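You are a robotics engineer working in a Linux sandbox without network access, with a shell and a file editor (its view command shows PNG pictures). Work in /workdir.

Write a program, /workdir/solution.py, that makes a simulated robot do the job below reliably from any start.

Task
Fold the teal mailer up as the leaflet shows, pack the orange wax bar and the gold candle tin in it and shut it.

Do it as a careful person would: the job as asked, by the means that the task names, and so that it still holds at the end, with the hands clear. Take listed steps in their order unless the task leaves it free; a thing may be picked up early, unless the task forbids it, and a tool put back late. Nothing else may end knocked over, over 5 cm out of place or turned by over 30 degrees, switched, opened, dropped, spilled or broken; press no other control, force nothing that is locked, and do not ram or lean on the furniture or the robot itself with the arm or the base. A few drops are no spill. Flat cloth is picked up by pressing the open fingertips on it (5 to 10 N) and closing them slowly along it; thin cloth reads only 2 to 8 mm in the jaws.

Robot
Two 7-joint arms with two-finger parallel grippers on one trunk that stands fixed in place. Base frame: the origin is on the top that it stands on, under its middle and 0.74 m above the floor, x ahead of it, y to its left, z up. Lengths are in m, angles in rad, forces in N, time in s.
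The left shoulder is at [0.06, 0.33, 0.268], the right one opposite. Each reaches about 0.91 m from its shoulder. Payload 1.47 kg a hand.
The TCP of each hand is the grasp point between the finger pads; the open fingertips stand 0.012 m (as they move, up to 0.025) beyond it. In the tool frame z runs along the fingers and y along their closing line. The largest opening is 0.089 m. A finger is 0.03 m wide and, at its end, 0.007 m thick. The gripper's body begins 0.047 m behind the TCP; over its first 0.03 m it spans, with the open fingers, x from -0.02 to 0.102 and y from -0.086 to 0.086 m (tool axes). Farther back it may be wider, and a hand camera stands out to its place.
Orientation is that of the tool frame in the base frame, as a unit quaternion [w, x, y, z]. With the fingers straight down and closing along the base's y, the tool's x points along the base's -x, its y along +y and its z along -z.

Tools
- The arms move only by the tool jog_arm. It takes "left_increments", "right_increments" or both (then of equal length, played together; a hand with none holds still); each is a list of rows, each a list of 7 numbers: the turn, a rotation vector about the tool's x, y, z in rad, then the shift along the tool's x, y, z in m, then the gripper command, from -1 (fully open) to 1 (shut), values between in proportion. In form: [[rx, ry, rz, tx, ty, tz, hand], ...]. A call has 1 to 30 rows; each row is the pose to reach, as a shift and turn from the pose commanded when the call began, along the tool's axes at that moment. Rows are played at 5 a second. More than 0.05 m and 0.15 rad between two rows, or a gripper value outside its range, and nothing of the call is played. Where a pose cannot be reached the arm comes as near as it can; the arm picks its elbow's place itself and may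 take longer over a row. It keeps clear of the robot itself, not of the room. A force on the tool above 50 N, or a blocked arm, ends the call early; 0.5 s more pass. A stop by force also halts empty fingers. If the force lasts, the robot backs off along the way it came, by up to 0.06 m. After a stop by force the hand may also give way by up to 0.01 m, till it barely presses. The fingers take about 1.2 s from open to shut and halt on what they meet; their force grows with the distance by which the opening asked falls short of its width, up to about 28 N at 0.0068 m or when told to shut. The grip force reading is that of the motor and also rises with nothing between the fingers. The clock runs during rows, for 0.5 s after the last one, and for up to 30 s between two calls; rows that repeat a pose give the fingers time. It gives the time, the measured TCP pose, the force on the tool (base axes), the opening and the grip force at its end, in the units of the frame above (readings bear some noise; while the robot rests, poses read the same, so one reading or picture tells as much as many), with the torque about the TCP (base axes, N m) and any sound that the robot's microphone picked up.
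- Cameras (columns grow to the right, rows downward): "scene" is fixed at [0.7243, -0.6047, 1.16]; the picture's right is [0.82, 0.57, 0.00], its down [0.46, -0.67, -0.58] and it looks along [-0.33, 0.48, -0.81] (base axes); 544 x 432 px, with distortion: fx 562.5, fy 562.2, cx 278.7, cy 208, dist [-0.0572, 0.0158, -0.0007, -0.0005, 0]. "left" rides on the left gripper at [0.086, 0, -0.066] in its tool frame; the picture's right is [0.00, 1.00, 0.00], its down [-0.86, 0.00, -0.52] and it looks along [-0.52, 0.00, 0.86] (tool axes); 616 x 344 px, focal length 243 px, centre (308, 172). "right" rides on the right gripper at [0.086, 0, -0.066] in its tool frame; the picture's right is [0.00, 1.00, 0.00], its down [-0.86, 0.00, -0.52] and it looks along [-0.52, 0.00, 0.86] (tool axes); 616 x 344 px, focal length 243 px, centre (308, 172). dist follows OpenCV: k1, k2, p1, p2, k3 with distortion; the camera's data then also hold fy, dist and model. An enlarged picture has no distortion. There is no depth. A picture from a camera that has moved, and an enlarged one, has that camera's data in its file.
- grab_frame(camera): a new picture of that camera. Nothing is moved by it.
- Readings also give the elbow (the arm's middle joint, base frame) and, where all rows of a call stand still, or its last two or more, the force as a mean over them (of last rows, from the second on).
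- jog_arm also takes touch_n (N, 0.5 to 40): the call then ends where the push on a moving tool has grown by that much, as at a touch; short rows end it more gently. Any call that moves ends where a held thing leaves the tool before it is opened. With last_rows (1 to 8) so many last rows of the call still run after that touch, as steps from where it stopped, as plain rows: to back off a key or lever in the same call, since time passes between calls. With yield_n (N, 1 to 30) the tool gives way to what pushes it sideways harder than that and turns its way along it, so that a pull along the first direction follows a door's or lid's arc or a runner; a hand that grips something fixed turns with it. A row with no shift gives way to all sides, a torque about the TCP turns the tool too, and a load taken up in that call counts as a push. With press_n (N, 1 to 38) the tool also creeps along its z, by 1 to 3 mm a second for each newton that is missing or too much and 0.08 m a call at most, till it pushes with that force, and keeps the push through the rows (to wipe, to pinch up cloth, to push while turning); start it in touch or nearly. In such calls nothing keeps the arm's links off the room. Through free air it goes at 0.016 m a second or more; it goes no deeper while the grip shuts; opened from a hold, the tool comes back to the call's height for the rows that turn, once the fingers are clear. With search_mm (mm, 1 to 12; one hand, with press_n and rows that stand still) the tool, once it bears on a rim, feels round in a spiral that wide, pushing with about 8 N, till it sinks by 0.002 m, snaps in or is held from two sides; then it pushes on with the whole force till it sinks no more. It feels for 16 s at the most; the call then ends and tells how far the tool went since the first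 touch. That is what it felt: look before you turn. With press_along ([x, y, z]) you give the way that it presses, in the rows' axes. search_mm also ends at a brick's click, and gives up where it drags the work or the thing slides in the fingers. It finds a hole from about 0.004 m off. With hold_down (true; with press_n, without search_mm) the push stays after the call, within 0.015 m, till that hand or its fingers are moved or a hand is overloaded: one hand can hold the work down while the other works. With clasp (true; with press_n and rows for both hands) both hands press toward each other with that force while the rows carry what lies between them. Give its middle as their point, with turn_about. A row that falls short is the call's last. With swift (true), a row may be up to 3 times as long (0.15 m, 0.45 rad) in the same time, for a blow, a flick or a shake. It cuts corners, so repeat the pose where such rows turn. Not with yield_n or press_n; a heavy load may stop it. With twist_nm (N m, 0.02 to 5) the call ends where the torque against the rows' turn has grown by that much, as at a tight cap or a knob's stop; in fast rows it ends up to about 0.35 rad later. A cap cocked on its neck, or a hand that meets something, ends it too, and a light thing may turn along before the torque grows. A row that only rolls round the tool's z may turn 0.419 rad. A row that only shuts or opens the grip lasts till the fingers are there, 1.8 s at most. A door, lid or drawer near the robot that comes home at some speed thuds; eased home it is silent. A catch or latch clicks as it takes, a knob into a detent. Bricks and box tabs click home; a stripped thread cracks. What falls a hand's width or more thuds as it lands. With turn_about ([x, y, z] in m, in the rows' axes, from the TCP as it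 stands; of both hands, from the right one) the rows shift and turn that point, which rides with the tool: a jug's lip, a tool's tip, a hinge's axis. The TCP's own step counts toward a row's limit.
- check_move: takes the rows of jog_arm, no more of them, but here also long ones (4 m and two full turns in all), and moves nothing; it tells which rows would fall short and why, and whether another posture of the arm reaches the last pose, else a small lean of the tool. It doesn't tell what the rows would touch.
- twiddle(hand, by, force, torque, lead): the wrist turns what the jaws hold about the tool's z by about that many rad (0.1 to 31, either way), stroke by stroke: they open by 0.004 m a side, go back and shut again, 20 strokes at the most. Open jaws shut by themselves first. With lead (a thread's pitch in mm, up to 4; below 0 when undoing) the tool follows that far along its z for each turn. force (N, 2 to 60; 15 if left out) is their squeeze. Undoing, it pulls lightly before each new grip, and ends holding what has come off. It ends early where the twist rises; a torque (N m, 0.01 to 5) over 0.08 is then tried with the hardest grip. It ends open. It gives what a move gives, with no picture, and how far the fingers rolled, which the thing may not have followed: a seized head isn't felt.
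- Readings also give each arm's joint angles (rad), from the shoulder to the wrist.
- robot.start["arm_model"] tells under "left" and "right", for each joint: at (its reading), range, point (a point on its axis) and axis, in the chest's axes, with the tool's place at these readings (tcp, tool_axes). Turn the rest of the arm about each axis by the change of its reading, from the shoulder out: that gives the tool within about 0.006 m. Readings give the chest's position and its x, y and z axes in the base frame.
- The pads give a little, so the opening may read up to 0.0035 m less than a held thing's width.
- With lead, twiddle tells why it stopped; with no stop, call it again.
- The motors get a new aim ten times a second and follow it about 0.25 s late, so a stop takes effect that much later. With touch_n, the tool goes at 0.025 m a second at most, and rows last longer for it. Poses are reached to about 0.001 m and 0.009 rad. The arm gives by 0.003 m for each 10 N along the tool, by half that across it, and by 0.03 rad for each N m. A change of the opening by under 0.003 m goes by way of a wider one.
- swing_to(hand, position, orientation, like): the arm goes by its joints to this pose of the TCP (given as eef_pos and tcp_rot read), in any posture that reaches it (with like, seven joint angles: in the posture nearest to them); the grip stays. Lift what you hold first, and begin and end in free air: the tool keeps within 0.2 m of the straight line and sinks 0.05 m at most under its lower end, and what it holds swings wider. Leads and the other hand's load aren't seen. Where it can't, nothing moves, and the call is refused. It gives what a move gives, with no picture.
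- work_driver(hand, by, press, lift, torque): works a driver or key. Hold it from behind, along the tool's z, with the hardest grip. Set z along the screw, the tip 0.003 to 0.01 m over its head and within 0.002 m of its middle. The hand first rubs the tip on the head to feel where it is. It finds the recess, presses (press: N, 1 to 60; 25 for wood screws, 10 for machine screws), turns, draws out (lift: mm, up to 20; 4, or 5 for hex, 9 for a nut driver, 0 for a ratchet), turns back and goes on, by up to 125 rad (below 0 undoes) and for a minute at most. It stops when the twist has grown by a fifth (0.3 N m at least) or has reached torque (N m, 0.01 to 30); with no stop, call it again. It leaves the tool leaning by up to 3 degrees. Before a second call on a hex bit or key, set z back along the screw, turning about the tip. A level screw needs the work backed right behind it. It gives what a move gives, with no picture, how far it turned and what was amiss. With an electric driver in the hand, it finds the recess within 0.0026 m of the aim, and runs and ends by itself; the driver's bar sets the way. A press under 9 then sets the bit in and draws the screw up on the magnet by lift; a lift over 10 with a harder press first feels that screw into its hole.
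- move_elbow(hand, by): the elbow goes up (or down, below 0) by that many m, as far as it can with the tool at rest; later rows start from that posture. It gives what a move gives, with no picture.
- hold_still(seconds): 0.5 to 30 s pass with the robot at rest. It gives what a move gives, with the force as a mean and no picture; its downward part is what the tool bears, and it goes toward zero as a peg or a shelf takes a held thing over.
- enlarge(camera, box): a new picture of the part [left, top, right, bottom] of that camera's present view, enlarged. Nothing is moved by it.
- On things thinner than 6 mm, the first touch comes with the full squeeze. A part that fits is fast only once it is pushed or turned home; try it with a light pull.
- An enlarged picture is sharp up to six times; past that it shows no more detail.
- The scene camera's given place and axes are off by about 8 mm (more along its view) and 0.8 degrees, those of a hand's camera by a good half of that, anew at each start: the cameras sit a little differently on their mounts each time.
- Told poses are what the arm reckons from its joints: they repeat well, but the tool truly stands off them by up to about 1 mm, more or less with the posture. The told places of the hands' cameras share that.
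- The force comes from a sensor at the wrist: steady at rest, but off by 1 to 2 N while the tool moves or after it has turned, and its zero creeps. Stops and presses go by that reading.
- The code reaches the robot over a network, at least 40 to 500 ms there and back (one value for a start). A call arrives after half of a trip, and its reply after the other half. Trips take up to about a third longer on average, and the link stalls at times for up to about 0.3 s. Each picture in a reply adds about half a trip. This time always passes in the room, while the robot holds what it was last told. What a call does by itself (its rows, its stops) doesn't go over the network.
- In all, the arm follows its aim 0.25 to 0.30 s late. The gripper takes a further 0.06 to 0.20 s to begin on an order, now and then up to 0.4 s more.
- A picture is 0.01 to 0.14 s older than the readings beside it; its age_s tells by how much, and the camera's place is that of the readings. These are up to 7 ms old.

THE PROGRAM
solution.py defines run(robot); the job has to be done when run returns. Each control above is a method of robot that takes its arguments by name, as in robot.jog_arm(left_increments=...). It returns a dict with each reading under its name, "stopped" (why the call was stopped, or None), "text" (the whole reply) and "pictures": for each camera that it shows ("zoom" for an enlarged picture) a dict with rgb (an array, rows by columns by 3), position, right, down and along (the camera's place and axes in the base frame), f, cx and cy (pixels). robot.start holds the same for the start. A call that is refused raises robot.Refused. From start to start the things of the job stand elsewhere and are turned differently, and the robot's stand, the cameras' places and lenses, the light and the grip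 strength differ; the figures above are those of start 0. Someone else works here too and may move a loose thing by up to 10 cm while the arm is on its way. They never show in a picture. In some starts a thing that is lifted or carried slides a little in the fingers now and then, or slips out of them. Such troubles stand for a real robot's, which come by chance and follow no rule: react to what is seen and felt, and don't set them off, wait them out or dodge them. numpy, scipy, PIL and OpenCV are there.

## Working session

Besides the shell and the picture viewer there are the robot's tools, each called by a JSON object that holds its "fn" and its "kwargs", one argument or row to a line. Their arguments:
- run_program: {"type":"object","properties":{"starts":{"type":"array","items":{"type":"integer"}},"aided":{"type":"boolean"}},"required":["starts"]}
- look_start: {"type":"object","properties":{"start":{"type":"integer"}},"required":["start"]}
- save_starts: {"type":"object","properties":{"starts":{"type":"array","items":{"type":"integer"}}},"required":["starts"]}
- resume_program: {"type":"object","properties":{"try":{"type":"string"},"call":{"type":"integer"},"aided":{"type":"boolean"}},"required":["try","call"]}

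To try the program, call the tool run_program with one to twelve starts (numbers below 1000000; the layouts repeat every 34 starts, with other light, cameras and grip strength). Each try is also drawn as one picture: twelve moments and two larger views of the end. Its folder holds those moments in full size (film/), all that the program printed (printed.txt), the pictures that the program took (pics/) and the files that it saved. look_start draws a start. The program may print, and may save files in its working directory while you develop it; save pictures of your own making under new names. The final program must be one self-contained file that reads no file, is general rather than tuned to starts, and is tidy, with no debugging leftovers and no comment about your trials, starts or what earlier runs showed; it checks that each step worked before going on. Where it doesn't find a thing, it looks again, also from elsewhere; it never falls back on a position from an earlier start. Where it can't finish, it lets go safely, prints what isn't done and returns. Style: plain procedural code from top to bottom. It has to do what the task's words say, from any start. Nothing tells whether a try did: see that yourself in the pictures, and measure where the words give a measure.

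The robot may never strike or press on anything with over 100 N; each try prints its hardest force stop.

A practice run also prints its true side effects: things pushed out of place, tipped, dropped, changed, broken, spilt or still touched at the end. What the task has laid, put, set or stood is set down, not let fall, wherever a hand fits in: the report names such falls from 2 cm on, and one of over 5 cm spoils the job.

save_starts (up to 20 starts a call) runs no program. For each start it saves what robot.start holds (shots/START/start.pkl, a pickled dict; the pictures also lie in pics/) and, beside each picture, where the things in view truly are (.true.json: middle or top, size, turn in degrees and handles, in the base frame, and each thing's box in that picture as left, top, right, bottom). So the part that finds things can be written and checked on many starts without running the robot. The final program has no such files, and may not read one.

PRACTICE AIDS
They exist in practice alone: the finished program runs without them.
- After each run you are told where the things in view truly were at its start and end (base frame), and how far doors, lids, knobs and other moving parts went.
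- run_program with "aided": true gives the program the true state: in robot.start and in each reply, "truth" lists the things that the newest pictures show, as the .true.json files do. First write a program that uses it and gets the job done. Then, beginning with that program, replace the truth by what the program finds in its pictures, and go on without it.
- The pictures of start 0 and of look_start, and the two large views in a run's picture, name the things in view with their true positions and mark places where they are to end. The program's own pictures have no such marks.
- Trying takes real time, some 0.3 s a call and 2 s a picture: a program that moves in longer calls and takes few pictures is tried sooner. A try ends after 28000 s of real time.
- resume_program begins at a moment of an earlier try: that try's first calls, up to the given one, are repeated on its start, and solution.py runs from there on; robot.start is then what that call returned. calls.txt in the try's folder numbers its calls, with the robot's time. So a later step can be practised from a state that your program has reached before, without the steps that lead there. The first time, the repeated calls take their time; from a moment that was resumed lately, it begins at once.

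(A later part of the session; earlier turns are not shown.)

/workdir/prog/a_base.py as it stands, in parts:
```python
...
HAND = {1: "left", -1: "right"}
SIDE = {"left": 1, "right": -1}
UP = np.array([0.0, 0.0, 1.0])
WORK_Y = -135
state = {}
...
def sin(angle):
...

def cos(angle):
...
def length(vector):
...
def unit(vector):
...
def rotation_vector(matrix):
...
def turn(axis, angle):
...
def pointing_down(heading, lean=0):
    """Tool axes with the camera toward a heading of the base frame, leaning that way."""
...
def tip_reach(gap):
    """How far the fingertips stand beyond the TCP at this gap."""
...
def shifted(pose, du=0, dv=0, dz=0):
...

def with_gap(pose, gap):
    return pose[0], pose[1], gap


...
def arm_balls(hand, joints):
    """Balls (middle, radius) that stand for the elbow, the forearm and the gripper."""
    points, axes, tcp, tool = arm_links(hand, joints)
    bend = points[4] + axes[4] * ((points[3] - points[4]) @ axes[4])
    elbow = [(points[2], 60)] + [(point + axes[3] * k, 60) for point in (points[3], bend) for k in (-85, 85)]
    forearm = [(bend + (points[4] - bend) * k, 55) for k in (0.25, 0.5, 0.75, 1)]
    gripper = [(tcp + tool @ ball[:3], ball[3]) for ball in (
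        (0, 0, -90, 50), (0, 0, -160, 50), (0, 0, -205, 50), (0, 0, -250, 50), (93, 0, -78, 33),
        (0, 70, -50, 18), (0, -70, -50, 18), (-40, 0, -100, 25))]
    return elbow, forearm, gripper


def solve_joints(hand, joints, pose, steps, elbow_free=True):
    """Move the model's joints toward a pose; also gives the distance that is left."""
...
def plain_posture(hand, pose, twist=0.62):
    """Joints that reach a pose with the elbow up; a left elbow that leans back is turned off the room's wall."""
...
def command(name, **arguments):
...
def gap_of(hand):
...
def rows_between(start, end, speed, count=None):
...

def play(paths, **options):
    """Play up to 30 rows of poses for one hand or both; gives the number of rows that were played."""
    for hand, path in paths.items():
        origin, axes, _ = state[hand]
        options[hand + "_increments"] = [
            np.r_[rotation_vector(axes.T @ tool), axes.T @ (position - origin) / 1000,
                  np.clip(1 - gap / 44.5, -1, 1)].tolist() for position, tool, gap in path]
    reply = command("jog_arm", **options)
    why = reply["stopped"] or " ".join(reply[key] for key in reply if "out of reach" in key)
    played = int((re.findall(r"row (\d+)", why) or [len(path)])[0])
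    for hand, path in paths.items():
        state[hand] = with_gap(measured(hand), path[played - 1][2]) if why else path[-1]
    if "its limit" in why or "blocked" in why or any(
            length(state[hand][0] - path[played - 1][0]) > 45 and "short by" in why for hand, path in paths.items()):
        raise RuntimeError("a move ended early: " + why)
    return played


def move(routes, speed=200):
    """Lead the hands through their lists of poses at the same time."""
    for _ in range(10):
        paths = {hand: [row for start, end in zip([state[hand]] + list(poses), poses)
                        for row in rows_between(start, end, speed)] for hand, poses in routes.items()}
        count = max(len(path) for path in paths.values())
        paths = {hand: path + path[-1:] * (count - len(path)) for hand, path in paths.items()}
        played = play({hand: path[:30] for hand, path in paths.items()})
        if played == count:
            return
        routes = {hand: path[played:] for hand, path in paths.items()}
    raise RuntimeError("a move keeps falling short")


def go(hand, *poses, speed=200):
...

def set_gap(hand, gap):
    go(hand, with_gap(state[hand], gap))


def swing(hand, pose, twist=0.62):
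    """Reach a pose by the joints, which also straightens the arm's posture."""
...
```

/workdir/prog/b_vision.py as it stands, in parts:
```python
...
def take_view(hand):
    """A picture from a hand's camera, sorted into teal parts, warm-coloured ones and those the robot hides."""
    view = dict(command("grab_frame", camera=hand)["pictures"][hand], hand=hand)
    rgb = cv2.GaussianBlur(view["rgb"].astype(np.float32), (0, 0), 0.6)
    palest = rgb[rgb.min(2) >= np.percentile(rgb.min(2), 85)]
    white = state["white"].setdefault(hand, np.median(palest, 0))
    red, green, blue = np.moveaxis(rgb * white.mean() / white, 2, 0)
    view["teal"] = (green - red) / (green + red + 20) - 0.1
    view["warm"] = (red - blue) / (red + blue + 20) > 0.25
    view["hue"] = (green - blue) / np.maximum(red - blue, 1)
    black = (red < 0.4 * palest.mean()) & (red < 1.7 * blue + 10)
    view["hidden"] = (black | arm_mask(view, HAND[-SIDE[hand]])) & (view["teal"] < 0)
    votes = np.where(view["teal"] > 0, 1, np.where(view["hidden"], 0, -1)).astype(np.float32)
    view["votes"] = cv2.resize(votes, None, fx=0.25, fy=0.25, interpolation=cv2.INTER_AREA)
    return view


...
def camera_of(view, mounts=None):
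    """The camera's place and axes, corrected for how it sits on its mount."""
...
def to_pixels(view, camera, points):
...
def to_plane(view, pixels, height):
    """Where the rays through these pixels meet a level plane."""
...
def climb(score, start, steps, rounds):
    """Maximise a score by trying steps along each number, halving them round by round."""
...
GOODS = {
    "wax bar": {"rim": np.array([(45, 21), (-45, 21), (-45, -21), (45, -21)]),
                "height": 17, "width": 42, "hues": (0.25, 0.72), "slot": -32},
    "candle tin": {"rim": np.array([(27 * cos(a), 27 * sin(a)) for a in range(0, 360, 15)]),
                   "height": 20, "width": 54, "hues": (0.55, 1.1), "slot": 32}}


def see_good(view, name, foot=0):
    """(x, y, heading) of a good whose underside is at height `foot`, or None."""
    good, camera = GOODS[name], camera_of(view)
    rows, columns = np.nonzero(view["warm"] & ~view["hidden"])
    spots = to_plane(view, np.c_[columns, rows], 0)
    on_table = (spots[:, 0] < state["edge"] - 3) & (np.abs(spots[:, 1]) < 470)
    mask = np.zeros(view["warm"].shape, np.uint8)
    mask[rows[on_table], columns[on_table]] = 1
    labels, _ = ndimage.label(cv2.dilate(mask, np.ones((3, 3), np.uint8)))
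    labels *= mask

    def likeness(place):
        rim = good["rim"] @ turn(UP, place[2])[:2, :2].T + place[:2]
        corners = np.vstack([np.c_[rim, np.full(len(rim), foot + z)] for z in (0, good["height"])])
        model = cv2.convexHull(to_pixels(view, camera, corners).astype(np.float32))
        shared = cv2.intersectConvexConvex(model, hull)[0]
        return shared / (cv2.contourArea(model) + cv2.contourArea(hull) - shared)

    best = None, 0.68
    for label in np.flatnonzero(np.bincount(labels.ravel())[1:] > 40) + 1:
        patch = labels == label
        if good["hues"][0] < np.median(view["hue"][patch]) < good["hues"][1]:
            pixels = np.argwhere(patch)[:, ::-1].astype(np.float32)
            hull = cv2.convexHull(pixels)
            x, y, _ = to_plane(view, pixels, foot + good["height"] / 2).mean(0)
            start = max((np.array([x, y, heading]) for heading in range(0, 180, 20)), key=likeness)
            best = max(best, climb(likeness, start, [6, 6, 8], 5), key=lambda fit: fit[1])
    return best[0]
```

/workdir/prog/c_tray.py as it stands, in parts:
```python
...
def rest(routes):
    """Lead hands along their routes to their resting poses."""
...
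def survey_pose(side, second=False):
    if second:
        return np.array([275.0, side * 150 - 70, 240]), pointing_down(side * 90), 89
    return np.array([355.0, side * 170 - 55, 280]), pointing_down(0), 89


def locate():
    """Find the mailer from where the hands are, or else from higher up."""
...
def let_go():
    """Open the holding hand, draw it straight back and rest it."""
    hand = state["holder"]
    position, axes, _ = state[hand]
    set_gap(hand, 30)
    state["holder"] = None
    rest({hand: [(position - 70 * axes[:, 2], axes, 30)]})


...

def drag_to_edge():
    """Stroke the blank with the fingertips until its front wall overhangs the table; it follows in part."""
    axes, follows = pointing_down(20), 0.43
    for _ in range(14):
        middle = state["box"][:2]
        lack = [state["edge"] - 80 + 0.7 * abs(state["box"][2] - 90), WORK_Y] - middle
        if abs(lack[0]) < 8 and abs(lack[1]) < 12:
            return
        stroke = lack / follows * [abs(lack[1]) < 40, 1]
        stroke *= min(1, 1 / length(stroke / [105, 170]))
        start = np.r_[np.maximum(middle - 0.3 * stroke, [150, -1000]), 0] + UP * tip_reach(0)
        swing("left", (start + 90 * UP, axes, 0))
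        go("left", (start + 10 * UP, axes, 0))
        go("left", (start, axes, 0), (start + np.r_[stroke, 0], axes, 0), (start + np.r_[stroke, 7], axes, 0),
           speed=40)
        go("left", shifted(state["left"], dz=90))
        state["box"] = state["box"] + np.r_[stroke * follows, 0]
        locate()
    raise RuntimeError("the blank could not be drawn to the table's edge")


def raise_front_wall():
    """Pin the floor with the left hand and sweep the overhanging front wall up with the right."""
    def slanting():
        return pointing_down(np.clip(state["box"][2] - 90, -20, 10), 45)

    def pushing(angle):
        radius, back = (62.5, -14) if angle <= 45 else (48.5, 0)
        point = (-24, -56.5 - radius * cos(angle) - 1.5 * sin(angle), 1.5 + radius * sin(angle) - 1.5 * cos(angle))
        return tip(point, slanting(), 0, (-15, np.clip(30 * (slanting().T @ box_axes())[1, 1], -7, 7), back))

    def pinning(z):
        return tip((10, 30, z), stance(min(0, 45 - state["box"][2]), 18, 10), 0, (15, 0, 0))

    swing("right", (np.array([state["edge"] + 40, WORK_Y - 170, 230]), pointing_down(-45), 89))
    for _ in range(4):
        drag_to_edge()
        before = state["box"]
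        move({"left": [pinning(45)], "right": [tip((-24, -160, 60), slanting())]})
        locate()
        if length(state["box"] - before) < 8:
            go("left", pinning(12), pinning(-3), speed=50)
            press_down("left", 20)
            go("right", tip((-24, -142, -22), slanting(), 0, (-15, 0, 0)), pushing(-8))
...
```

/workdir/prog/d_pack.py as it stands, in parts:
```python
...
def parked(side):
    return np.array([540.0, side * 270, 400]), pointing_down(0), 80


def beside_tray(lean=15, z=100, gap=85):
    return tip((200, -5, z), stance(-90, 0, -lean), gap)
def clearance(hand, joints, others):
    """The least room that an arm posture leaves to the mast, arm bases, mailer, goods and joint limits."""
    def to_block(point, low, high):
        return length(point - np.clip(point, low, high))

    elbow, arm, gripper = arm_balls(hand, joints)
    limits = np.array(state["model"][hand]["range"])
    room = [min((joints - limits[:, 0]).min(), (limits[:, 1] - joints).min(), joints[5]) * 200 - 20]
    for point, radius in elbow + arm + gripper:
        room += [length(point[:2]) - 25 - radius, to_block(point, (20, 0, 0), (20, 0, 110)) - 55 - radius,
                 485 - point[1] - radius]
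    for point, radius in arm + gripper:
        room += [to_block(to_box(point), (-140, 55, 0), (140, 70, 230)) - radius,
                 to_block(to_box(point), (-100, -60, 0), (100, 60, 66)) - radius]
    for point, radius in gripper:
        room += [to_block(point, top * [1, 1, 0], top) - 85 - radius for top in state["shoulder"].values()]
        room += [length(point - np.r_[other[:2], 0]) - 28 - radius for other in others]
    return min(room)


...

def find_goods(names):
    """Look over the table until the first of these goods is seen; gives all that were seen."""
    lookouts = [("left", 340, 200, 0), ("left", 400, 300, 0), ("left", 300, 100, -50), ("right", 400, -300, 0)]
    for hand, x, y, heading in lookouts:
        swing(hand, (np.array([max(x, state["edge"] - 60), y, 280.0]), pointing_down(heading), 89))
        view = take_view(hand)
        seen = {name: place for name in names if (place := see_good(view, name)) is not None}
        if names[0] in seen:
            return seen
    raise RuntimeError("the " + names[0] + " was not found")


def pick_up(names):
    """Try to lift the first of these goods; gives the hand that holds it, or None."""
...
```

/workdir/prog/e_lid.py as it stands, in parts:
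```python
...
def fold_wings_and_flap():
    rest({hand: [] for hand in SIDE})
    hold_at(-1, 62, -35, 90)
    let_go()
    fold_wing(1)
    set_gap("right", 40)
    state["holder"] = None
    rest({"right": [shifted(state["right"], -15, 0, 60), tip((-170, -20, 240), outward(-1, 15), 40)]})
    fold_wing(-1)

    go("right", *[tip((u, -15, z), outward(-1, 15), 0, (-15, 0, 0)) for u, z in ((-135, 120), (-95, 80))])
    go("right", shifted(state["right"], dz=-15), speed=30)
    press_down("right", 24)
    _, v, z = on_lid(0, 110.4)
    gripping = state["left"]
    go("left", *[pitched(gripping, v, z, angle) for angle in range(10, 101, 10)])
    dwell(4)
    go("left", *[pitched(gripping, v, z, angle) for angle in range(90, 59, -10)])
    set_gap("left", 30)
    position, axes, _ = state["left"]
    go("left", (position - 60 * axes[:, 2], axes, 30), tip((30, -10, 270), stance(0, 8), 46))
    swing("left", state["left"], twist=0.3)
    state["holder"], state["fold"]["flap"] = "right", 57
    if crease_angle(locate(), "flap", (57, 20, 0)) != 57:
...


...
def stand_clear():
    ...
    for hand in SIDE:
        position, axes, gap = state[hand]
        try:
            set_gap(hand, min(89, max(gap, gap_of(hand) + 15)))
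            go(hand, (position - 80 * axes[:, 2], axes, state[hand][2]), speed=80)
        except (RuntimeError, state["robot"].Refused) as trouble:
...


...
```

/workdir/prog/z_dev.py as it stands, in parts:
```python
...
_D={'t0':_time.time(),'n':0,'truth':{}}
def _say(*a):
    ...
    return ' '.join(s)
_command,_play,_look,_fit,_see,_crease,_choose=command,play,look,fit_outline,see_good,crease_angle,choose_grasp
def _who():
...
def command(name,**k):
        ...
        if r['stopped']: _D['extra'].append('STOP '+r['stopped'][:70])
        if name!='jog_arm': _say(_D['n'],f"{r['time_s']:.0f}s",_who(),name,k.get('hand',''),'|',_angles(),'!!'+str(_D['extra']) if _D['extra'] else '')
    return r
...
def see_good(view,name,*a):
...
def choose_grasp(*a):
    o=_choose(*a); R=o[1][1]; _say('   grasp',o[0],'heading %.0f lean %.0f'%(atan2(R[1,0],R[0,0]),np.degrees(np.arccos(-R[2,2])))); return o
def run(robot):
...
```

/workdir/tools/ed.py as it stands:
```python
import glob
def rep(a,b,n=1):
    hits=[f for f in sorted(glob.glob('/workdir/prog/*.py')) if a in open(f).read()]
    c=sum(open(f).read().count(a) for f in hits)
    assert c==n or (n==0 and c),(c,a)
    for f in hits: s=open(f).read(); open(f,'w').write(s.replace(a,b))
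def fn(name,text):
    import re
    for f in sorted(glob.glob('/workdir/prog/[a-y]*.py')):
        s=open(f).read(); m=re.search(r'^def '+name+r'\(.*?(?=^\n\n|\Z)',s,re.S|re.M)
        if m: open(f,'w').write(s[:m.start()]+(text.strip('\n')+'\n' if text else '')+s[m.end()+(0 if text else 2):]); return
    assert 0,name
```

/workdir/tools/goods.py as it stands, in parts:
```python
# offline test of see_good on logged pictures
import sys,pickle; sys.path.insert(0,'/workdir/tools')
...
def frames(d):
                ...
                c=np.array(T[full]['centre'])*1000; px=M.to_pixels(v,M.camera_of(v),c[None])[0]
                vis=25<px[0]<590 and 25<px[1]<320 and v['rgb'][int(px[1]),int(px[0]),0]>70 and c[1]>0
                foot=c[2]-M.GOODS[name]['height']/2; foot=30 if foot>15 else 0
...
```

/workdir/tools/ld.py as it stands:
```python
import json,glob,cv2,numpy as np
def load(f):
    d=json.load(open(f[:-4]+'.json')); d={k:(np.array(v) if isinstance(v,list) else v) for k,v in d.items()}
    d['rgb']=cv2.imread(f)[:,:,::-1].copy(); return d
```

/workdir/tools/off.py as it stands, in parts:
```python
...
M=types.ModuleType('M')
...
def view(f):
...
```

{"fn": "run_program", "kwargs": {
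  "starts": [13],
  "aided": true
}}

```text
start 13: the program ran to its end; ended at 36 s after 112 calls; force stops 0; side effects: none; picture: runs/057_start13/film.png
truly, at the start (base frame, m): teal mailer middle [0.182, -0.13, 0.002], turned 60.0 degrees; orange wax bar middle [0.078, 0.227, 0.009], turned -34.0 degrees; teal mailer inside top [0.179, -0.128, 0.003], turned 60.0 degrees; gold candle tin middle [0.229, 0.197, 0.01], turned 6.0 degrees; teal mailer right front ear middle [0.317, -0.07, 0.002], turned to -0.0 degrees (shut 90.0, open 0.0); teal mailer front wall middle [0.258, -0.174, 0.002], turned to 0.0 degrees (shut 90.0, open 0.0); teal mailer right inner wall middle [0.282, 0.042, 0.002], turned to 0.0 degrees (shut 90.0, open 0.0); teal mailer right outer wall middle [0.247, -0.018, 0.002], turned to -0.0 degrees (shut 90.0, open 0.0); teal mailer right wall top middle [0.265, 0.013, 0.002], turned to 0.0 degrees (shut 90.0, open 0.0); teal mailer left front ear middle [0.197, -0.277, 0.002], turned to -0.0 degrees (shut 90.0, open 0.0); teal mailer left outer wall middle [0.117, -0.243, 0.002], turned to 0.0 degrees (shut 90.0, open 0.0); teal mailer right back ear middle [0.167, 0.017, 0.002], turned to 0.0 degrees (shut 90.0, open 0.0); teal mailer back wall middle [0.106, -0.086, 0.002], turned to -0.0 degrees (shut 90.0, open 0.0); teal mailer left wall top middle [0.1, -0.273, 0.002], turned to 0.0 degrees (shut 90.0, open 0.0)
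truly, at the end (base frame, m): teal mailer middle [0.182, -0.13, 0.002], turned 60.0 degrees; orange wax bar middle [0.078, 0.227, 0.009], turned -34.0 degrees; teal mailer inside top [0.179, -0.128, 0.003], turned 60.0 degrees; gold candle tin middle [0.229, 0.197, 0.01], turned 6.0 degrees; teal mailer right inner wall middle [0.282, 0.042, 0.002], turned to 0.0 degrees (shut 90.0, open 0.0); teal mailer right wall top middle [0.265, 0.013, 0.002], turned to 0.0 degrees (shut 90.0, open 0.0); teal mailer right outer wall middle [0.247, -0.018, 0.002], turned to -0.0 degrees (shut 90.0, open 0.0); teal mailer right front ear middle [0.317, -0.07, 0.002], turned to -0.0 degrees (shut 90.0, open 0.0); teal mailer right lid wing middle [0.086, 0.053, 0.002], turned to 0.0 degrees (shut 90.0, open 0.0); teal mailer back wall middle [0.106, -0.086, 0.002], turned to -0.0 degrees (shut 90.0, open 0.0); teal mailer front wall middle [0.258, -0.174, 0.002], turned to 0.0 degrees (shut 90.0, open 0.0); teal mailer lid middle [0.031, -0.043, 0.002], turned to -0.0 degrees (shut 90.0, open 0.0); teal mailer tuck flap middle [-0.041, -0.001, 0.002], turned to -0.0 degrees (shut 90.0, open 0.0); teal mailer left back ear middle [0.047, -0.191, 0.002], turned to 0.0 degrees (shut 90.0, open 0.0); teal mailer left outer wall middle [0.117, -0.243, 0.002], turned to 0.0 degrees (shut 90.0, open 0.0); teal mailer left lid wing middle [-0.024, -0.138, 0.002], turned to 0.0 degrees (shut 90.0, open 0.0)
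truly, parts that move: teal mailer right front ear turns from 90 (shut) to 0 (open) degrees: -0 at the start, -0 to -0 on the way, -0 at the end; teal mailer front wall turns from 90 (shut) to 0 (open) degrees: 0 at the start, 0 to 0 on the way, 0 at the end; teal mailer right inner wall turns from 90 (shut) to 0 (open) degrees: 0 at the start, 0 to 0 on the way, 0 at the end; teal mailer right outer wall turns from 90 (shut) to 0 (open) degrees: -0 at the start, -0 to -0 on the way, -0 at the end; teal mailer right wall top turns from 90 (shut) to 0 (open) degrees: 0 at the start, 0 to 0 on the way, 0 at the end; teal mailer left front ear turns from 90 (shut) to 0 (open) degrees: -0 at the start, -0 to -0 on the way, -0 at the end; teal mailer left outer wall turns from 90 (shut) to 0 (open) degrees: 0 at the start, 0 to 0 on the way, 0 at the end; teal mailer right back ear turns from 90 (shut) to 0 (open) degrees: 0 at the start, 0 to 0 on the way, 0 at the end
```

```bash
cd /workdir && tools/s l . 1000 | grep -v '|'
```

```text
12:46:02
#### 057_start13
== 0 exp call 0 edge None 
['stopped', 'text', 'right hand would fall short', 'truth', 'pictures'] right hand would fall short: row 5, 6, 7, 8, 9, 10, 11, 12, 13, 14, 15, 16, 17, 18, 19, 20, 21, 22, 23, 24, 25, 26, 27, 28 (row 5: the arm would meet the other arm; short by 0.004 m and 0.0 rad; no clear posture reaches the last pose from here)
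right 85 30 base ['(78 176)?', '(78 168)b', '(78 160)b', '(78 188)b', '(78 160)b'] mast ['(50 180)?', '(50 180)b']
right 85 0 base ['(78 188)b', '(78 192)b', '(78 208)b', '(78 216)b', '(78 172)b'] mast ['(50 180)?', '(50 180)b']
right 85 -30 base ['(78 220)b', '(78 228)b', '(78 232)b', '(78 228)b', '(78 224)b'] mast ['(50 100)b', '(50 96)b']
right 85 -60 base ['(78 224)?', '(78 252)b', '(78 264)b', '(78 252)b', '(78 256)b'] mast ['(50 92)b', '(50 112)b']
right 85 -90 base ['(78 220)?', '(78 264)b', '(78 268)b', '(78 160)b', '(78 264)b'] mast ['(50 72)b', '(50 180)b']
right 55 0 base ['(78 192)b', '(78 200)b', '(78 212)b', '(78 220)b', '(78 180)b'] mast ['(50 180)?', 'ok']
right 55 -30 base ['(78 224)b', '(78 236)b', '(78 244)b', '(78 240)b', '(78 232)b'] mast ['(50 92)b', '(50 76)b']
left 85 30 base ['(78 160)b', '(78 160)b', '(78 160)b', '(78 184)b', '(78 160)?'] mast ['(50 180)?', '(50 180)?']
left 85 0 base ['(78 160)b', '(78 188)b', '(78 208)b', '(78 216)b', '(78 172)b'] mast ['(50 180)?', '(50 180)b']
left 85 -30 base ['(78 200)b', '(78 228)b', '(78 236)b', '(78 228)b', '(78 216)b'] mast ['(50 100)b', '(50 96)b']
left 85 -60 base ['(78 216)b', '(78 252)b', '(78 264)b', '(78 252)b', '(78 256)b'] mast ['(50 92)b', '(50 112)b']
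left 85 -90 base ['(78 216)b', '(78 264)b', '(78 268)b', '(78 160)b', '(78 264)b'] mast ['(50 72)b', '(50 172)b']
left 55 0 base ['(78 160)b', '(78 200)b', '(78 216)b', '(78 220)b', '(78 180)?'] mast ['(50 180)?', 'ok']
left 55 -30 base ['(78 200)b', '(78 240)b', '(78 244)b', '(78 240)b', '(78 232)b'] mast ['(50 92)b', '(50 76)b']
== END call 14 M(182 -130 2 60 0) bar(78 227 9 -34 0) tin(229 197 10 6 0)
```

```bash
cd /workdir && python - <<'P'
import sys,pickle; sys.path.insert(0,'/workdir/tools')
from off import *
M.state.update(pickle.load(open('runs/056_start13/stage5.pkl','rb'))[2]); M.state['box']=np.array([236,-155,90.])
B=[(0,12,78,188),(0,28,78,192),(0,45,78,208),(-30,12,78,220),(-30,28,78,228),(-30,45,78,232),(-60,12,78,224),(-60,28,78,252),(-60,45,78,264),(-90,12,78,220),(-90,28,78,264),(30,28,78,168),(-30,12,50,100),(-30,28,50,96),(-60,12,50,92),(-60,28,50,112)]
balls=[(0,0,-90),(0,0,-160),(0,0,-205),(0,0,-250),(93,0,-78),(0,70,-50),(0,-70,-50),(-40,0,-100),(0,48,0),(0,-48,0)]
print(balls)
for h,l,x,y in B:
    A=M.pointing_down(h,l); p=np.array([x,y,8])-A[:,2]*M.tip_reach(42)
    c=(60,330) if x==78 else (0,0)
    print(h,l,x,y,[int(np.linalg.norm((p+A@b)[:2]-c)) for b in balls])
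P
```

```text
[(0, 0, -90), (0, 0, -160), (0, 0, -205), (0, 0, -250), (93, 0, -78), (0, 70, -50), (0, -70, -50), (-40, 0, -100), (0, 48, 0), (0, -48, 0)]
0 12 78 188 [147, 152, 156, 160, 192, 214, 79, 142, 191, 96]
0 28 78 192 [155, 172, 186, 201, 202, 214, 85, 143, 188, 94]
0 45 78 208 [156, 191, 217, 244, 197, 204, 87, 144, 173, 81]
-30 12 78 220 [127, 138, 146, 153, 202, 178, 87, 103, 154, 84]
-30 28 78 228 [143, 172, 191, 210, 211, 180, 101, 119, 149, 83]
-30 45 78 232 [163, 208, 238, 269, 216, 186, 116, 145, 148, 85]
-60 12 78 224 [129, 143, 152, 162, 216, 158, 120, 95, 135, 106]
-60 28 78 252 [132, 164, 185, 206, 207, 145, 120, 102, 113, 91]
-60 45 78 264 [147, 196, 228, 260, 204, 147, 129, 126, 105, 88]
-90 12 78 220 [134, 149, 158, 167, 222, 135, 153, 98, 118, 132]
-90 28 78 264 [120, 153, 174, 195, 196, 113, 133, 90, 82, 101]
30 28 78 168 [149, 150, 155, 162, 162, 221, 85, 155, 204, 114]
-30 12 50 100 [112, 115, 118, 122, 153, 42, 181, 113, 63, 159]
-30 28 50 96 [118, 135, 149, 164, 165, 48, 180, 109, 60, 156]
-60 12 50 92 [94, 90, 89, 89, 106, 43, 164, 112, 64, 146]
-60 28 50 112 [101, 100, 105, 114, 114, 47, 173, 110, 79, 159]
```

```bash
cd /workdir && python - <<'P'
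import sys; sys.path.insert(0,'tools')
from ed import *
rep('''(0, 70, -50, 18), (0, -70, -50, 18), (-40, 0, -100, 25))]''','''(0, 70, -50, 18), (0, -70, -50, 18), (0, 48, 0, 14), (0, -48, 0, 14), (-40, 0, -100, 25))]''')
rep('''        room += [to_block(point, top * [1, 1, 0], top) - 85 - radius for top in state["shoulder"].values()]
        room += [length(point - np.r_[other[:2], 0]) - 28 - radius for other in others]''',
'''        for shoulder in state["shoulder"].values():
            room += [length((point - shoulder)[:2]) - 75 - radius, length(point - shoulder) - 125 - radius]
        room += [length(point - np.r_[other[:2], 15]) - 28 - radius for other in others]''')
rep('''def play(paths, **options):
    """Play up to 30 rows of poses for one hand or both; gives the number of rows that were played."""
    for hand, path in paths.items():
        origin, axes, _ = state[hand]
        options[hand + "_increments"] = [
            np.r_[rotation_vector(axes.T @ tool), axes.T @ (position - origin) / 1000,
                  np.clip(1 - gap / 44.5, -1, 1)].tolist() for position, tool, gap in path]
    reply = command("jog_arm", **options)
    why = reply["stopped"] or " ".join(reply[key] for key in reply if "out of reach" in key)
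    played = int((re.findall(r"row (\\d+)", why) or [len(path)])[0])
''','''def increments(paths):
    """The robot's rows for these paths of poses."""
    return {hand + "_increments": [np.r_[rotation_vector(state[hand][1].T @ axes),
                                         state[hand][1].T @ (position - state[hand][0]) / 1000,
                                         np.clip(1 - gap / 44.5, -1, 1)].tolist() for position, axes, gap in path]
            for hand, path in paths.items()}


def reachable(hand, *poses):
    return "would fall short" not in command("check_move", **increments({hand: poses}))["text"]


def play(paths, **options):
    """Play up to 30 rows of poses for one hand or both; gives the number of rows that were played."""
    reply = command("jog_arm", **increments(paths), **options)
    why = reply["stopped"] or " ".join(reply[key] for key in reply if "out of reach" in key)
    played = int((re.findall(r"row (\\d+)", why) or [len(path) for path in paths.values()])[0])
''')
fn('drag_to_edge','''def drag_to_edge():
    """Stroke the blank with the fingertips until its front wall overhangs the table; it follows in part.

    Fingertips that are pushed away from their shoulder dig in, so the hand that can pull is used.
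    """
    def waiting(side):
        return np.array([state["edge"] + 40, side * 255 - 50, 230]), pointing_down(side * 22 - 22), 89

    follows = 0.43
    for _ in range(14):
        middle = state["box"][:2]
        lack = [state["edge"] - 80 + 0.7 * abs(state["box"][2] - 90), WORK_Y] - middle
        stroke = lack / follows * [abs(lack[1]) < 25, 1]
        stroke *= min(1, 1 / length(stroke / [105, 140]))
        away, side = min((unit(middle - state["shoulder"][hand][:2]) @ unit(stroke), SIDE[hand]) for hand in SIDE)
        there = abs(lack[0]) < 8 and abs(lack[1]) < 15
        idle = -1 if there else -side
        if length(state[HAND[idle]][0] - waiting(idle)[0]) > 20:
            swing(HAND[idle], waiting(idle))
        if there:
            return
        hand, axes, depth = HAND[side], pointing_down(side * 20), 3 * max(0, -away)
        start = np.r_[np.maximum(middle - 0.3 * stroke, [150, -1000]), tip_reach(0) - depth]
        end = start + np.r_[stroke, 0]
        swing(hand, (start + 90 * UP, axes, 0))
        go(hand, (start + 12 * UP, axes, 0))
        go(hand, (start, axes, 0), (end, axes, 0), (end + 10 * UP, axes, 0), speed=40)
        go(hand, shifted(state[hand], dz=90))
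        state["box"] = state["box"] + np.r_[stroke * follows, 0]
        locate()
    raise RuntimeError("the blank could not be drawn to the table's edge")
''')
rep('''    swing("right", (np.array([state["edge"] + 40, WORK_Y - 170, 230]), pointing_down(-45), 89))
''','')
rep('''    view["warm"] = (red - blue) / (red + blue + 20) > 0.25
    view["hue"] = (green - blue) / np.maximum(red - blue, 1)
''','''    view["warmth"] = (red - blue) / (red + blue + 20)
''')
rep('''"height": 17, "width": 42, "hues": (0.25, 0.72), "slot": -32}''','''"height": 17, "width": 42, "coloured": (0.8, 2), "slot": -32}''')
rep('''"height": 20, "width": 54, "hues": (0.55, 1.1), "slot": 32}''','''"height": 20, "width": 54, "coloured": (0.15, 0.85), "slot": 32}''')
fn('see_good','''def see_good(view, name, foot=0):
    """(x, y, heading) of a good whose underside is at height `foot`, or None.

    It is known by its outline and by the share of it that is warm in colour: the tin has a pale label.
    """
    def likeness(place):
        rim = good["rim"] @ turn(UP, place[2])[:2, :2].T + place[:2]
        corners = np.vstack([np.c_[rim, np.full(len(rim), foot + z)] for z in (0, good["height"])])
        model = cv2.convexHull(to_pixels(view, camera, corners).astype(np.float32))
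        shared = cv2.intersectConvexConvex(model, hull)[0]
        return shared / (cv2.contourArea(model) + cv2.contourArea(hull) - shared)

    good, camera = GOODS[name], camera_of(view)
    grid = np.indices(view["warmth"].shape)[::-1].reshape(2, -1).T
    spots = to_plane(view, grid, foot + good["height"] / 2)[:, :2].reshape(*view["warmth"].shape, 2)
    on_table = ((spots > [-90, -470]) & (spots < [state["edge"] + 5, 470])).all(2) & ~view["hidden"]
    best = None, 0.75
    for level in (0.17, 0.28, 0.4, 0.52):
        mask = on_table & (view["warmth"] > level)
        labels = ndimage.label(cv2.dilate(mask.astype(np.uint8), np.ones((3, 3), np.uint8)))[0] * mask
        for label in np.flatnonzero(np.bincount(labels.ravel())[1:] > 80) + 1:
            patch = labels == label
            hull = cv2.convexHull(grid[patch.ravel()].astype(np.float32))
            middle, radius = cv2.minEnclosingCircle(spots[patch].astype(np.float32))
            coloured = patch.sum() / (cv2.contourArea(hull) + cv2.arcLength(hull, True) / 2)
            if 20 < radius < 80 and good["coloured"][0] < coloured < good["coloured"][1]:
                start = max((np.r_[middle, heading] for heading in range(0, 180, 20)), key=likeness)
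                best = max(best, climb(likeness, start, [4, 4, 8], 4), key=lambda fit: fit[1])
    return best[0]
''')
P
time python tools/goods.py 056 | tail -30 | cut -c1-130; grep -h -A1 check_move runs/021*/calls.txt | head -3 | cut -c1-200; grep -rh "would\|reach" runs/021*/printed.txt runs/006*/printed.txt | head -5 | cut -c1-200
```

```text
056_start10/pics/008_left.png 6 candle tin [101. 129.  10.] [300. 233.] None
056_start10/pics/009_right.png 7 candle tin [101. 129.  10.] [119. 237.] None
056_start14/pics/007_left.png 6 candle tin [305. 139.  10.] [290. 132.] None
056_start14/pics/230_left.png 195 wax bar [289.  44.  37.] [407. 200.] None
056_start14/pics/230_left.png 195 candle tin [305. 140.  10.] [363. 188.] None
056_start14/pics/240_left.png 205 wax bar [ 279. -189.   12.] [564. 140.] [ 275.69 -196.61    6.  ]
056_start14/pics/257_right.png 221 wax bar [ 279. -189.   12.] [271. 195.] [ 254.96 -186.86    1.  ]
056_start17/pics/313_left.png 270 candle tin [177. 261.  10.] [312. 229.] None
056_start17/pics/314_right.png 271 candle tin [177. 261.  10.] [ 99. 229.] None
056_start24/pics/006_right.png 5 candle tin [204. 224.  10.] [ 44. 186.] [213.1  212.61   8.  ]
056_start24/pics/009_right.png 8 wax bar [218. 345.   9.] [332. 334.] [222.24 333.81  -4.  ]
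056_start24/pics/009_right.png 8 candle tin [204. 224.  10.] [341. 306.] None
056_start3/pics/012_right.png 10 candle tin [138. 220.  10.] [373. 308.] [ 10.61 200.36  33.  ]
85 visible 77 seen; err mean 4.1 max 128.9
4 10.9 s check_move
5 11.1 s check_move
6 11.3 s check_move
real	0m19.631s
user	0m27.883s
sys	0m0.682s
```

View /workdir/view/a.png

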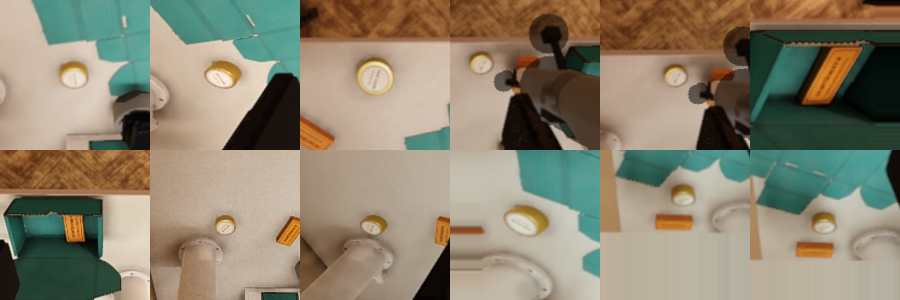

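```bash
cd /workdir && python - <<'P'
import sys,pickle; sys.path.insert(0,'/workdir/tools')
from goods import *
src=open('prog/b_vision.py').read(); src=src[src.index('def see_good'):]
src=src.replace('> 80) + 1','> 25) + 1').replace('''            if 20 < radius''','''            if length(middle-C[:2])<30: print('  ',level,patch.sum(),'r%.0f col%.2f'%(radius,coloured),'%.2f'%climb(likeness,np.r_[middle,0],[4,4,8],4)[1],end=';')
            if 20 < radius''')
exec(src,M.__dict__)
for d,ns in (('runs/056_start10',(6,7)),('runs/056_start14',(6,184)),('runs/056_start17',(270,182,271)),('runs/056_start3',(10,))):
    M.state.update(pickle.load(open(d+'/stage1.pkl','rb'))[2])
    for f,n,h,T,R in frames(d):
        if n in ns:
            M.state['reading']=R; v=view(f); M.C=np.array(T['gold candle tin']['centre'])*1000
            if d[-1]=='3': M.C=np.array([10,200.])
            print(M.see_good(v,'candle tin'),d[-7:],n)
P
```

```text
   0.17 232 r28 col0.59 0.52;   0.28 156 r24 col0.61 0.33;   0.4 90 r21 col0.58 0.19;None start10 6
   0.17 389 r36 col0.61 0.74;   0.28 303 r31 col0.61 0.56;   0.4 224 r25 col0.68 0.36;   0.52 131 r20 col0.73 0.19;None start10 7
   0.17 222 r29 col0.29 0.61;   0.28 79 r21 col0.42 0.14;None start14 6
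   0.17 251 r30 col0.21 0.92;   0.28 70 r20 col0.40 0.12;[304.53 140.09   0.  ] start14 184
   0.17 354 r34 col0.43 0.95;   0.28 205 r29 col0.40 0.58;   0.4 113 r22 col0.52 0.23;   0.52 45 r19 col0.38 0.12;[175.07 259.98  41.  ] start17 182
   0.17 133 r30 col0.55 0.59;   0.28 84 r23 col0.66 0.29;   0.4 53 r22 col0.59 0.20;None start17 270
   0.17 219 r36 col0.62 0.74;   0.28 156 r28 col0.70 0.45;   0.4 119 r25 col0.67 0.35;   0.52 70 r20 col0.63 0.21;None start17 271
   0.17 110 r49 col0.22 0.78;   0.28 110 r49 col0.22 0.78;[ 10.61 200.36  33.  ] _start3 10
```

```bash
cd /workdir && python - <<'P'
import sys; sys.path.insert(0,'tools')
from ed import *
rep('''    for level in (0.17, 0.28, 0.4, 0.52):''','''    for level in (0.07, 0.12, 0.18, 0.28, 0.4, 0.52):''')
rep('''    best = None, 0.75
''','''    on_table &= np.linalg.norm(spots - camera[0][:2], axis=2) < 470
    best = None, 0.75
''')
P
time python tools/goods.py 056 044 049| tail -30 | cut -c1-130
```

```text
056_start10/pics/013_right.png 10 candle tin [101. 129.  10.] [401. 287.] None
056_start13/pics/008_right.png 7 wax bar [ 78. 227.   9.] [ 77. 242.] None
056_start13/pics/008_right.png 7 candle tin [229. 197.  10.] [ 49. 177.] None
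056_start13/pics/012_right.png 10 wax bar [ 78. 227.   9.] [397. 310.] None
056_start13/pics/012_right.png 10 candle tin [229. 197.  10.] [328. 302.] [83.32 79.03 -8.  ]
056_start14/pics/012_right.png 10 wax bar [199. 263.   9.] [339. 318.] None
056_start14/pics/230_left.png 195 wax bar [289.  44.  37.] [407. 200.] None
056_start14/pics/230_left.png 195 candle tin [305. 140.  10.] [363. 188.] None
056_start14/pics/240_left.png 205 wax bar [ 279. -189.   12.] [564. 140.] [ 275.74 -196.36    6.  ]
056_start14/pics/256_left.png 220 wax bar [ 279. -189.   12.] [692. 201.] [115.78 314.13  34.  ]
056_start14/pics/257_right.png 221 wax bar [ 279. -189.   12.] [271. 195.] [ 257.45 -186.71    3.  ]
056_start14/pics/257_right.png 221 candle tin [292.  44.  40.] [164. 197.] None
056_start17/pics/008_right.png 7 wax bar [157. 147.   9.] [ 99. 209.] [  28.86 -265.74    6.  ]
056_start17/pics/008_right.png 7 candle tin [177. 261.  10.] [ 29. 199.] None
056_start17/pics/012_right.png 10 wax bar [157. 147.   9.] [365. 291.] None
056_start17/pics/313_left.png 270 wax bar [153.  87.   9.] [377. 236.] None
056_start17/pics/313_left.png 270 candle tin [177. 261.  10.] [312. 229.] None
056_start17/pics/314_right.png 271 wax bar [153.  87.   9.] [169. 236.] None
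056_start17/pics/314_right.png 271 candle tin [177. 261.  10.] [ 99. 229.] None
056_start24/pics/006_right.png 5 candle tin [204. 224.  10.] [ 44. 186.] None
056_start24/pics/009_right.png 8 candle tin [204. 224.  10.] [341. 306.] None
056_start3/pics/009_right.png 7 candle tin [138. 220.  10.] [ 64. 217.] None
056_start3/pics/012_right.png 10 candle tin [138. 220.  10.] [373. 308.] None
044_start13/pics/008_right.png 7 wax bar [ 78. 227.   9.] [ 75. 241.] None
044_start13/pics/008_right.png 7 candle tin [229. 197.  10.] [ 48. 176.] None
044_start13/pics/012_right.png 10 wax bar [ 78. 227.   9.] [396. 309.] None
044_start13/pics/012_right.png 10 candle tin [229. 197.  10.] [328. 301.] [82.6  78.97 37.  ]
044_start14/pics/012_right.png 10 wax bar [199. 263.   9.] [337. 319.] None
skip /workdir/runs/049_start1 21 20
102 visible 79 seen; err mean 12.2 max 432.2
real	1m2.549s
user	1m14.255s
sys	0m0.913s
```

```bash
cd /workdir && python - <<'P'
import sys; sys.path.insert(0,'tools')
from ed import *
rep('''    for level in (0.07, 0.12, 0.18, 0.28, 0.4, 0.52):''','''    for level in (0.13, 0.21, 0.32, 0.48):''')
rep('''(red - blue) / (red + blue + 20)
''','''(red - blue) / palest.mean()
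''')
rep('''            patch = labels == label
''','''            patch = labels == label
            if np.percentile(view["warmth"][patch], 95) < 0.42:
                continue
''')
P
sed -i 's/ and c\[1\]>0$/ and c[1]>0 and np.linalg.norm(c[:2]-M.camera_of(v)[0][:2])<420/' tools/goods.py
time python tools/goods.py 056 044 | tail -30 | cut -c1-130
```

```text
056_start14/pics/218_left.png 184 candle tin [305. 140.  10.] [347. 122.] None
056_start14/pics/230_left.png 195 wax bar [289.  44.  37.] [407. 200.] None
056_start14/pics/240_left.png 205 candle tin [305. 140.  10.] [347. 122.] None
056_start14/pics/257_right.png 221 wax bar [ 279. -189.   12.] [271. 195.] [ 254.73 -186.65    0.  ]
76 visible 73 seen; err mean 2.4 max 4.4
real	0m38.916s
user	0m47.708s
sys	0m1.243s
```

```bash
cd /workdir && python - <<'P'
import sys; sys.path.insert(0,'tools')
from ed import *
rep('''(0.13, 0.21, 0.32, 0.48)''','''(0.11, 0.19, 0.3, 0.46)''')
rep('''[patch], 95) < 0.42''','''[patch], 97) < 0.36''')
fn('choose_grasp','''def choose_grasps(name, place, others):
    """The hand that takes a good across its width with the most room on the way, and its poses, best first."""
    width = GOODS[name]["width"]
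    if name == "wax bar":
        headings = [(place[2] + flip + skew, abs(skew)) for flip in (0, 180) for skew in (0, -15, 15, -30, 30)]
    else:
        headings = [(heading, 0) for heading in range(-120, 121, 20)]
    choices = []
    for hand in SIDE:
        first = plain_posture(hand, beside_tray())
        for (heading, skew), lean in itertools.product(headings, (12, 20, 28)):
            if cos(heading) < -0.8:
                continue
            axes = pointing_down(heading, lean)
            position = np.r_[place[:2], 2 + 15 * sin(lean)] - axes[:, 2] * tip_reach(width)
            grasp = position, axes, width + 24 + skew / 2
            joints, room = first, 30
            for pose in rows_between(beside_tray(), drawn_back(grasp, 50), 1, 6) + [grasp]:
                joints, miss = solve_joints(hand, joints, pose, 2)
                room = min(room, clearance(hand, joints, others), 60 - miss)
            choices.append((room + min(room, 10) - skew / 3 - abs(joints[6]) - lean / 8, hand, grasp))
    choices.sort(key=lambda choice: -choice[0])
    return choices[0][1], [grasp for _, hand, grasp in choices if hand == choices[0][1]]
''')
rep('''def with_gap(pose, gap):''','''def drawn_back(pose, distance):
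    return pose[0] - distance * pose[1][:, 2], pose[1], pose[2]


def with_gap(pose, gap):''')
rep('''    position, axes, _ = state[hand]
    set_gap(hand, 30)
    state["holder"] = None
    rest({hand: [(position - 70 * axes[:, 2], axes, 30)]})''','''    set_gap(hand, 30)
    state["holder"] = None
    rest({hand: [drawn_back(state[hand], 70)]})''')
rep('''    position, axes, _ = state["left"]
    go("left", (position - 60 * axes[:, 2], axes, 30), tip''','''    go("left", drawn_back(state["left"], 60), tip''')
rep('''        position, axes, gap = state[hand]
        try:
            set_gap(hand, min(89, max(gap, gap_of(hand) + 15)))
            go(hand, (position - 80 * axes[:, 2], axes, state[hand][2]), speed=80)''','''        try:
            set_gap(hand, min(89, max(state[hand][2], gap_of(hand) + 15)))
            go(hand, drawn_back(state[hand], 80), speed=80)''')
rep('''def set_gap(hand, gap):''','''def feel_to(hand, pose, force):
    """Go slowly to a pose, but stop at a touch; gives the distance that was left."""
    play({hand: rows_between(state[hand], pose, 20)}, touch_n=force)
    return length(state[hand][0] - pose[0])


def set_gap(hand, gap):''')
fn('find_goods','''def find_goods(names, attempt):
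    """Look over the table until the first of these goods is seen; gives all that were seen on the way."""
    lookouts = [("left", 340, 200, 0), ("left", 290, 110, -40), ("left", 400, 300, 10)]
    lookouts = lookouts[attempt % 3:] + lookouts[:attempt % 3] + [("right", 400, -300, 0)]
    seen = {}
    for count, (hand, x, y, heading) in enumerate(lookouts):
        swing(hand, (np.array([x, y, 280.0]), pointing_down(heading), 89))
        view = take_view(hand)
        seen.update({name: place for name in names if (place := see_good(view, name)) is not None})
        if len(seen) == len(names) or (names[0] in seen and count > 0):
            return seen
    raise RuntimeError("the " + names[0] + " was not found")
''')
fn('pick_up','''def pick_up(names, attempt):
    """Try to lift the first of these goods; gives the hand that holds it, or None."""
    name, seen = names[0], find_goods(names, attempt)
    place = seen.pop(name)
    hand, grasps = choose_grasps(name, place, list(seen.values()))
    go(HAND[-SIDE[hand]], parked(-SIDE[hand]))
    swing(hand, shifted(beside_tray(), 0, -60, 160))
    go(hand, beside_tray())
    grasp = next((grasp for grasp in grasps[:8] if reachable(hand, drawn_back(grasp, 50), grasp)), grasps[0])
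    go(hand, drawn_back(grasp, 50))
    near = see_good(take_view(hand), name)
    if near is not None and length((near - place)[:2]) < 15:
        grasp = grasp[0] + np.r_[(near - place)[:2], 0], grasp[1], grasp[2]
        go(hand, drawn_back(grasp, 25), speed=80)
        if feel_to(hand, grasp, 4) < 3:
            set_gap(hand, 0)
            if abs(gap_of(hand) - GOODS[name]["width"]) < 5:
                go(hand, shifted(state[hand], dz=30), speed=60)
                return hand
            set_gap(hand, grasp[2])
        go(hand, drawn_back(grasp, 50))
    go(hand, beside_tray(), shifted(beside_tray(), 0, -60, 160), parked(SIDE[hand]))
    return None
''')
rep('''    for _ in range(10):
        hand = pick_up(names)''','''    for attempt in range(10):
        hand = pick_up(names, attempt)''')
rep('''pointing_down(0), 80


def beside_tray''','''pointing_down(0), 89


def beside_tray''')
s=open('prog/z_dev.py').read()
s=s.replace('choose_grasp','choose_grasps').replace("R=o[1][1];","R=o[1][0][1];").replace("""        if name!='jog_arm': _say(""","""        if name=='check_move': _say(_D['n'],'check_move',r['text'][:150])
        elif name!='jog_arm': _say(""")
open('prog/z_dev.py','w').write(s)
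P
python tools/goods.py 056 | tail -8 | cut -c1-130; cat tools/dryall.py | cut -c1-240
```

```text
056_start14/pics/230_left.png 195 wax bar [289.  44.  37.] [407. 200.] None
056_start14/pics/230_left.png 195 candle tin [305. 140.  10.] [363. 188.] None
056_start14/pics/240_left.png 205 wax bar [ 279. -189.   12.] [564. 140.] [ 275.37 -197.86    8.  ]
056_start14/pics/257_right.png 221 wax bar [ 279. -189.   12.] [271. 195.] [ 255.62 -187.1     3.  ]
65 visible 63 seen; err mean 2.7 max 4.9
# dryall.py steps [layouts] [WORK_Y]: worst margins per program line over all layouts
import sys,json,collections; sys.path.insert(0,'/workdir/tools')
import dry2; from dry2 import *
L={int(k):v for k,v in json.load(open('/workdir/tools/layouts.json')).items()}
for n,e in {6:400,11:300,16:350,24:350,28:350}.items(): L[n]['edge']=e
a=sys.argv[1:]; N=[int(x) for x in a[1].split(',')] if len(a)>1 and a[1]!='-' else [13,19,11,14,29,33,1,23,26,5]
if len(a)>2: M.WORK_Y=float(a[2])
agg=collections.defaultdict(dict); cur=[0]
def pr(*x):
    if isinstance(x[-1],dict):
        for k,v in x[-1].items(): d=agg[x[1]+x[2],k]; d[cur[0]]=min(d.get(cur[0],99),v)
dry2.print=pr
for n in N:
    l=L[n]; e=round(l['edge']/50)*50; cur[0]=f'{n}/{e//10}'
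    dry(e,l['box'],[int(c) for c in a[0]],layout=n,goods={'wax bar':l['bar'] or [200,250,0],'candle tin':l['tin'] or [250,300,0]})
for k,v in agg.items(): print(*k,' '.join(f'{n}:{m}' for n,m in v.items()))
```

```bash
cd /workdir && cat > tools/gall.py <<'P'
import sys,pickle; sys.path.insert(0,'/workdir/tools')
from off import *
M.state.update(pickle.load(open('runs/056_start13/stage5.pkl','rb'))[2])
src=open('prog/d_pack.py').read(); src=src[src.index('def choose_grasps'):src.index('def find_goods')].replace('hand, grasp))','hand, grasp+(room,skew,heading,lean)))'); exec(src,M.__dict__)
L={int(k):v for k,v in json.load(open('tools/layouts.json')).items()}
for n,e in {6:400,11:300,16:350,24:350,28:350}.items(): L[n]['edge']=e
for n,l in L.items():
    M.state['box']=np.array([l['edge']-66,-155,90.]); s=''
    for k,o,name in (('bar','tin','wax bar'),('tin',None,'candle tin')):
        if l[k]:
            t=time.time(); h,g=M.choose_grasps(name,np.array(l[k],float),[np.array(l[o])] if l.get(o) else [])
            if g[0][3]<20 or g[0][4]>0: s+=f' {k}{l[k][:2]} {h} room {g[0][3]:.0f} skew {g[0][4]} hd {(g[0][5]+180)%360-180:.0f} lean {g[0][6]};'
    if s: print(n,s)
print(time.time()-t)
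P
python tools/gall.py; tools/mk
```

```text
1  bar[212, 272] right room 28 skew 30 hd 20 lean 28;
3  bar[259, 335] right room 13 skew 30 hd -66 lean 28;
4  bar[176, 265] right room 8 skew 0 hd -58 lean 28;
5  bar[118, 197] left room 2 skew 30 hd -96 lean 28;
6  bar[55, 193] right room 10 skew 30 hd -39 lean 28;
7  bar[62, 224] right room 2 skew 0 hd -45 lean 28;
9  bar[116, 170] right room 10 skew 30 hd 12 lean 12;
10  tin[101, 129] right room 13 skew 0 hd 20 lean 28;
11  bar[221, 314] right room -10 skew 15 hd 54 lean 20; tin[5, 158] right room 7 skew 0 hd 0 lean 28;
13  bar[78, 227] right room 2 skew 15 hd -49 lean 28;
14  bar[199, 263] right room 25 skew 30 hd 19 lean 28;
15  bar[76, 148] right room 13 skew 0 hd 21 lean 28;
16  bar[237, 280] right room 30 skew 15 hd -13 lean 28;
17  bar[157, 147] left room 16 skew 30 hd -5 lean 28;
18  bar[194, -212] right room -44 skew 0 hd 55 lean 20; tin[185, -380] right room -44 skew 0 hd -60 lean 28;
19  bar[78, 135] right room 16 skew 0 hd -4 lean 20;
20  bar[185, 208] left room 25 skew 15 hd -31 lean 28;
21  tin[97, 196] right room 14 skew 0 hd -20 lean 28;
22  bar[145, 141] right room 1 skew 0 hd -72 lean 12;
23  bar[233, 194] right room 30 skew 30 hd 27 lean 12;
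24  bar[218, 345] right room 17 skew 0 hd -3 lean 28;
25  bar[284, 213] left room 15 skew 30 hd -114 lean 28;
26  tin[85, 177] right room 12 skew 0 hd -20 lean 20;
27  bar[63, 193] right room 11 skew 15 hd -40 lean 28;
28  bar[171, 291] right room 13 skew 30 hd -34 lean 28;
29  bar[216, 284] right room 20 skew 15 hd 2 lean 20;
32  bar[120, 139] right room 23 skew 30 hd 34 lean 28;
33  bar[51, 126] right room 0 skew 30 hd -4 lean 28;
0.46750688552856445
```

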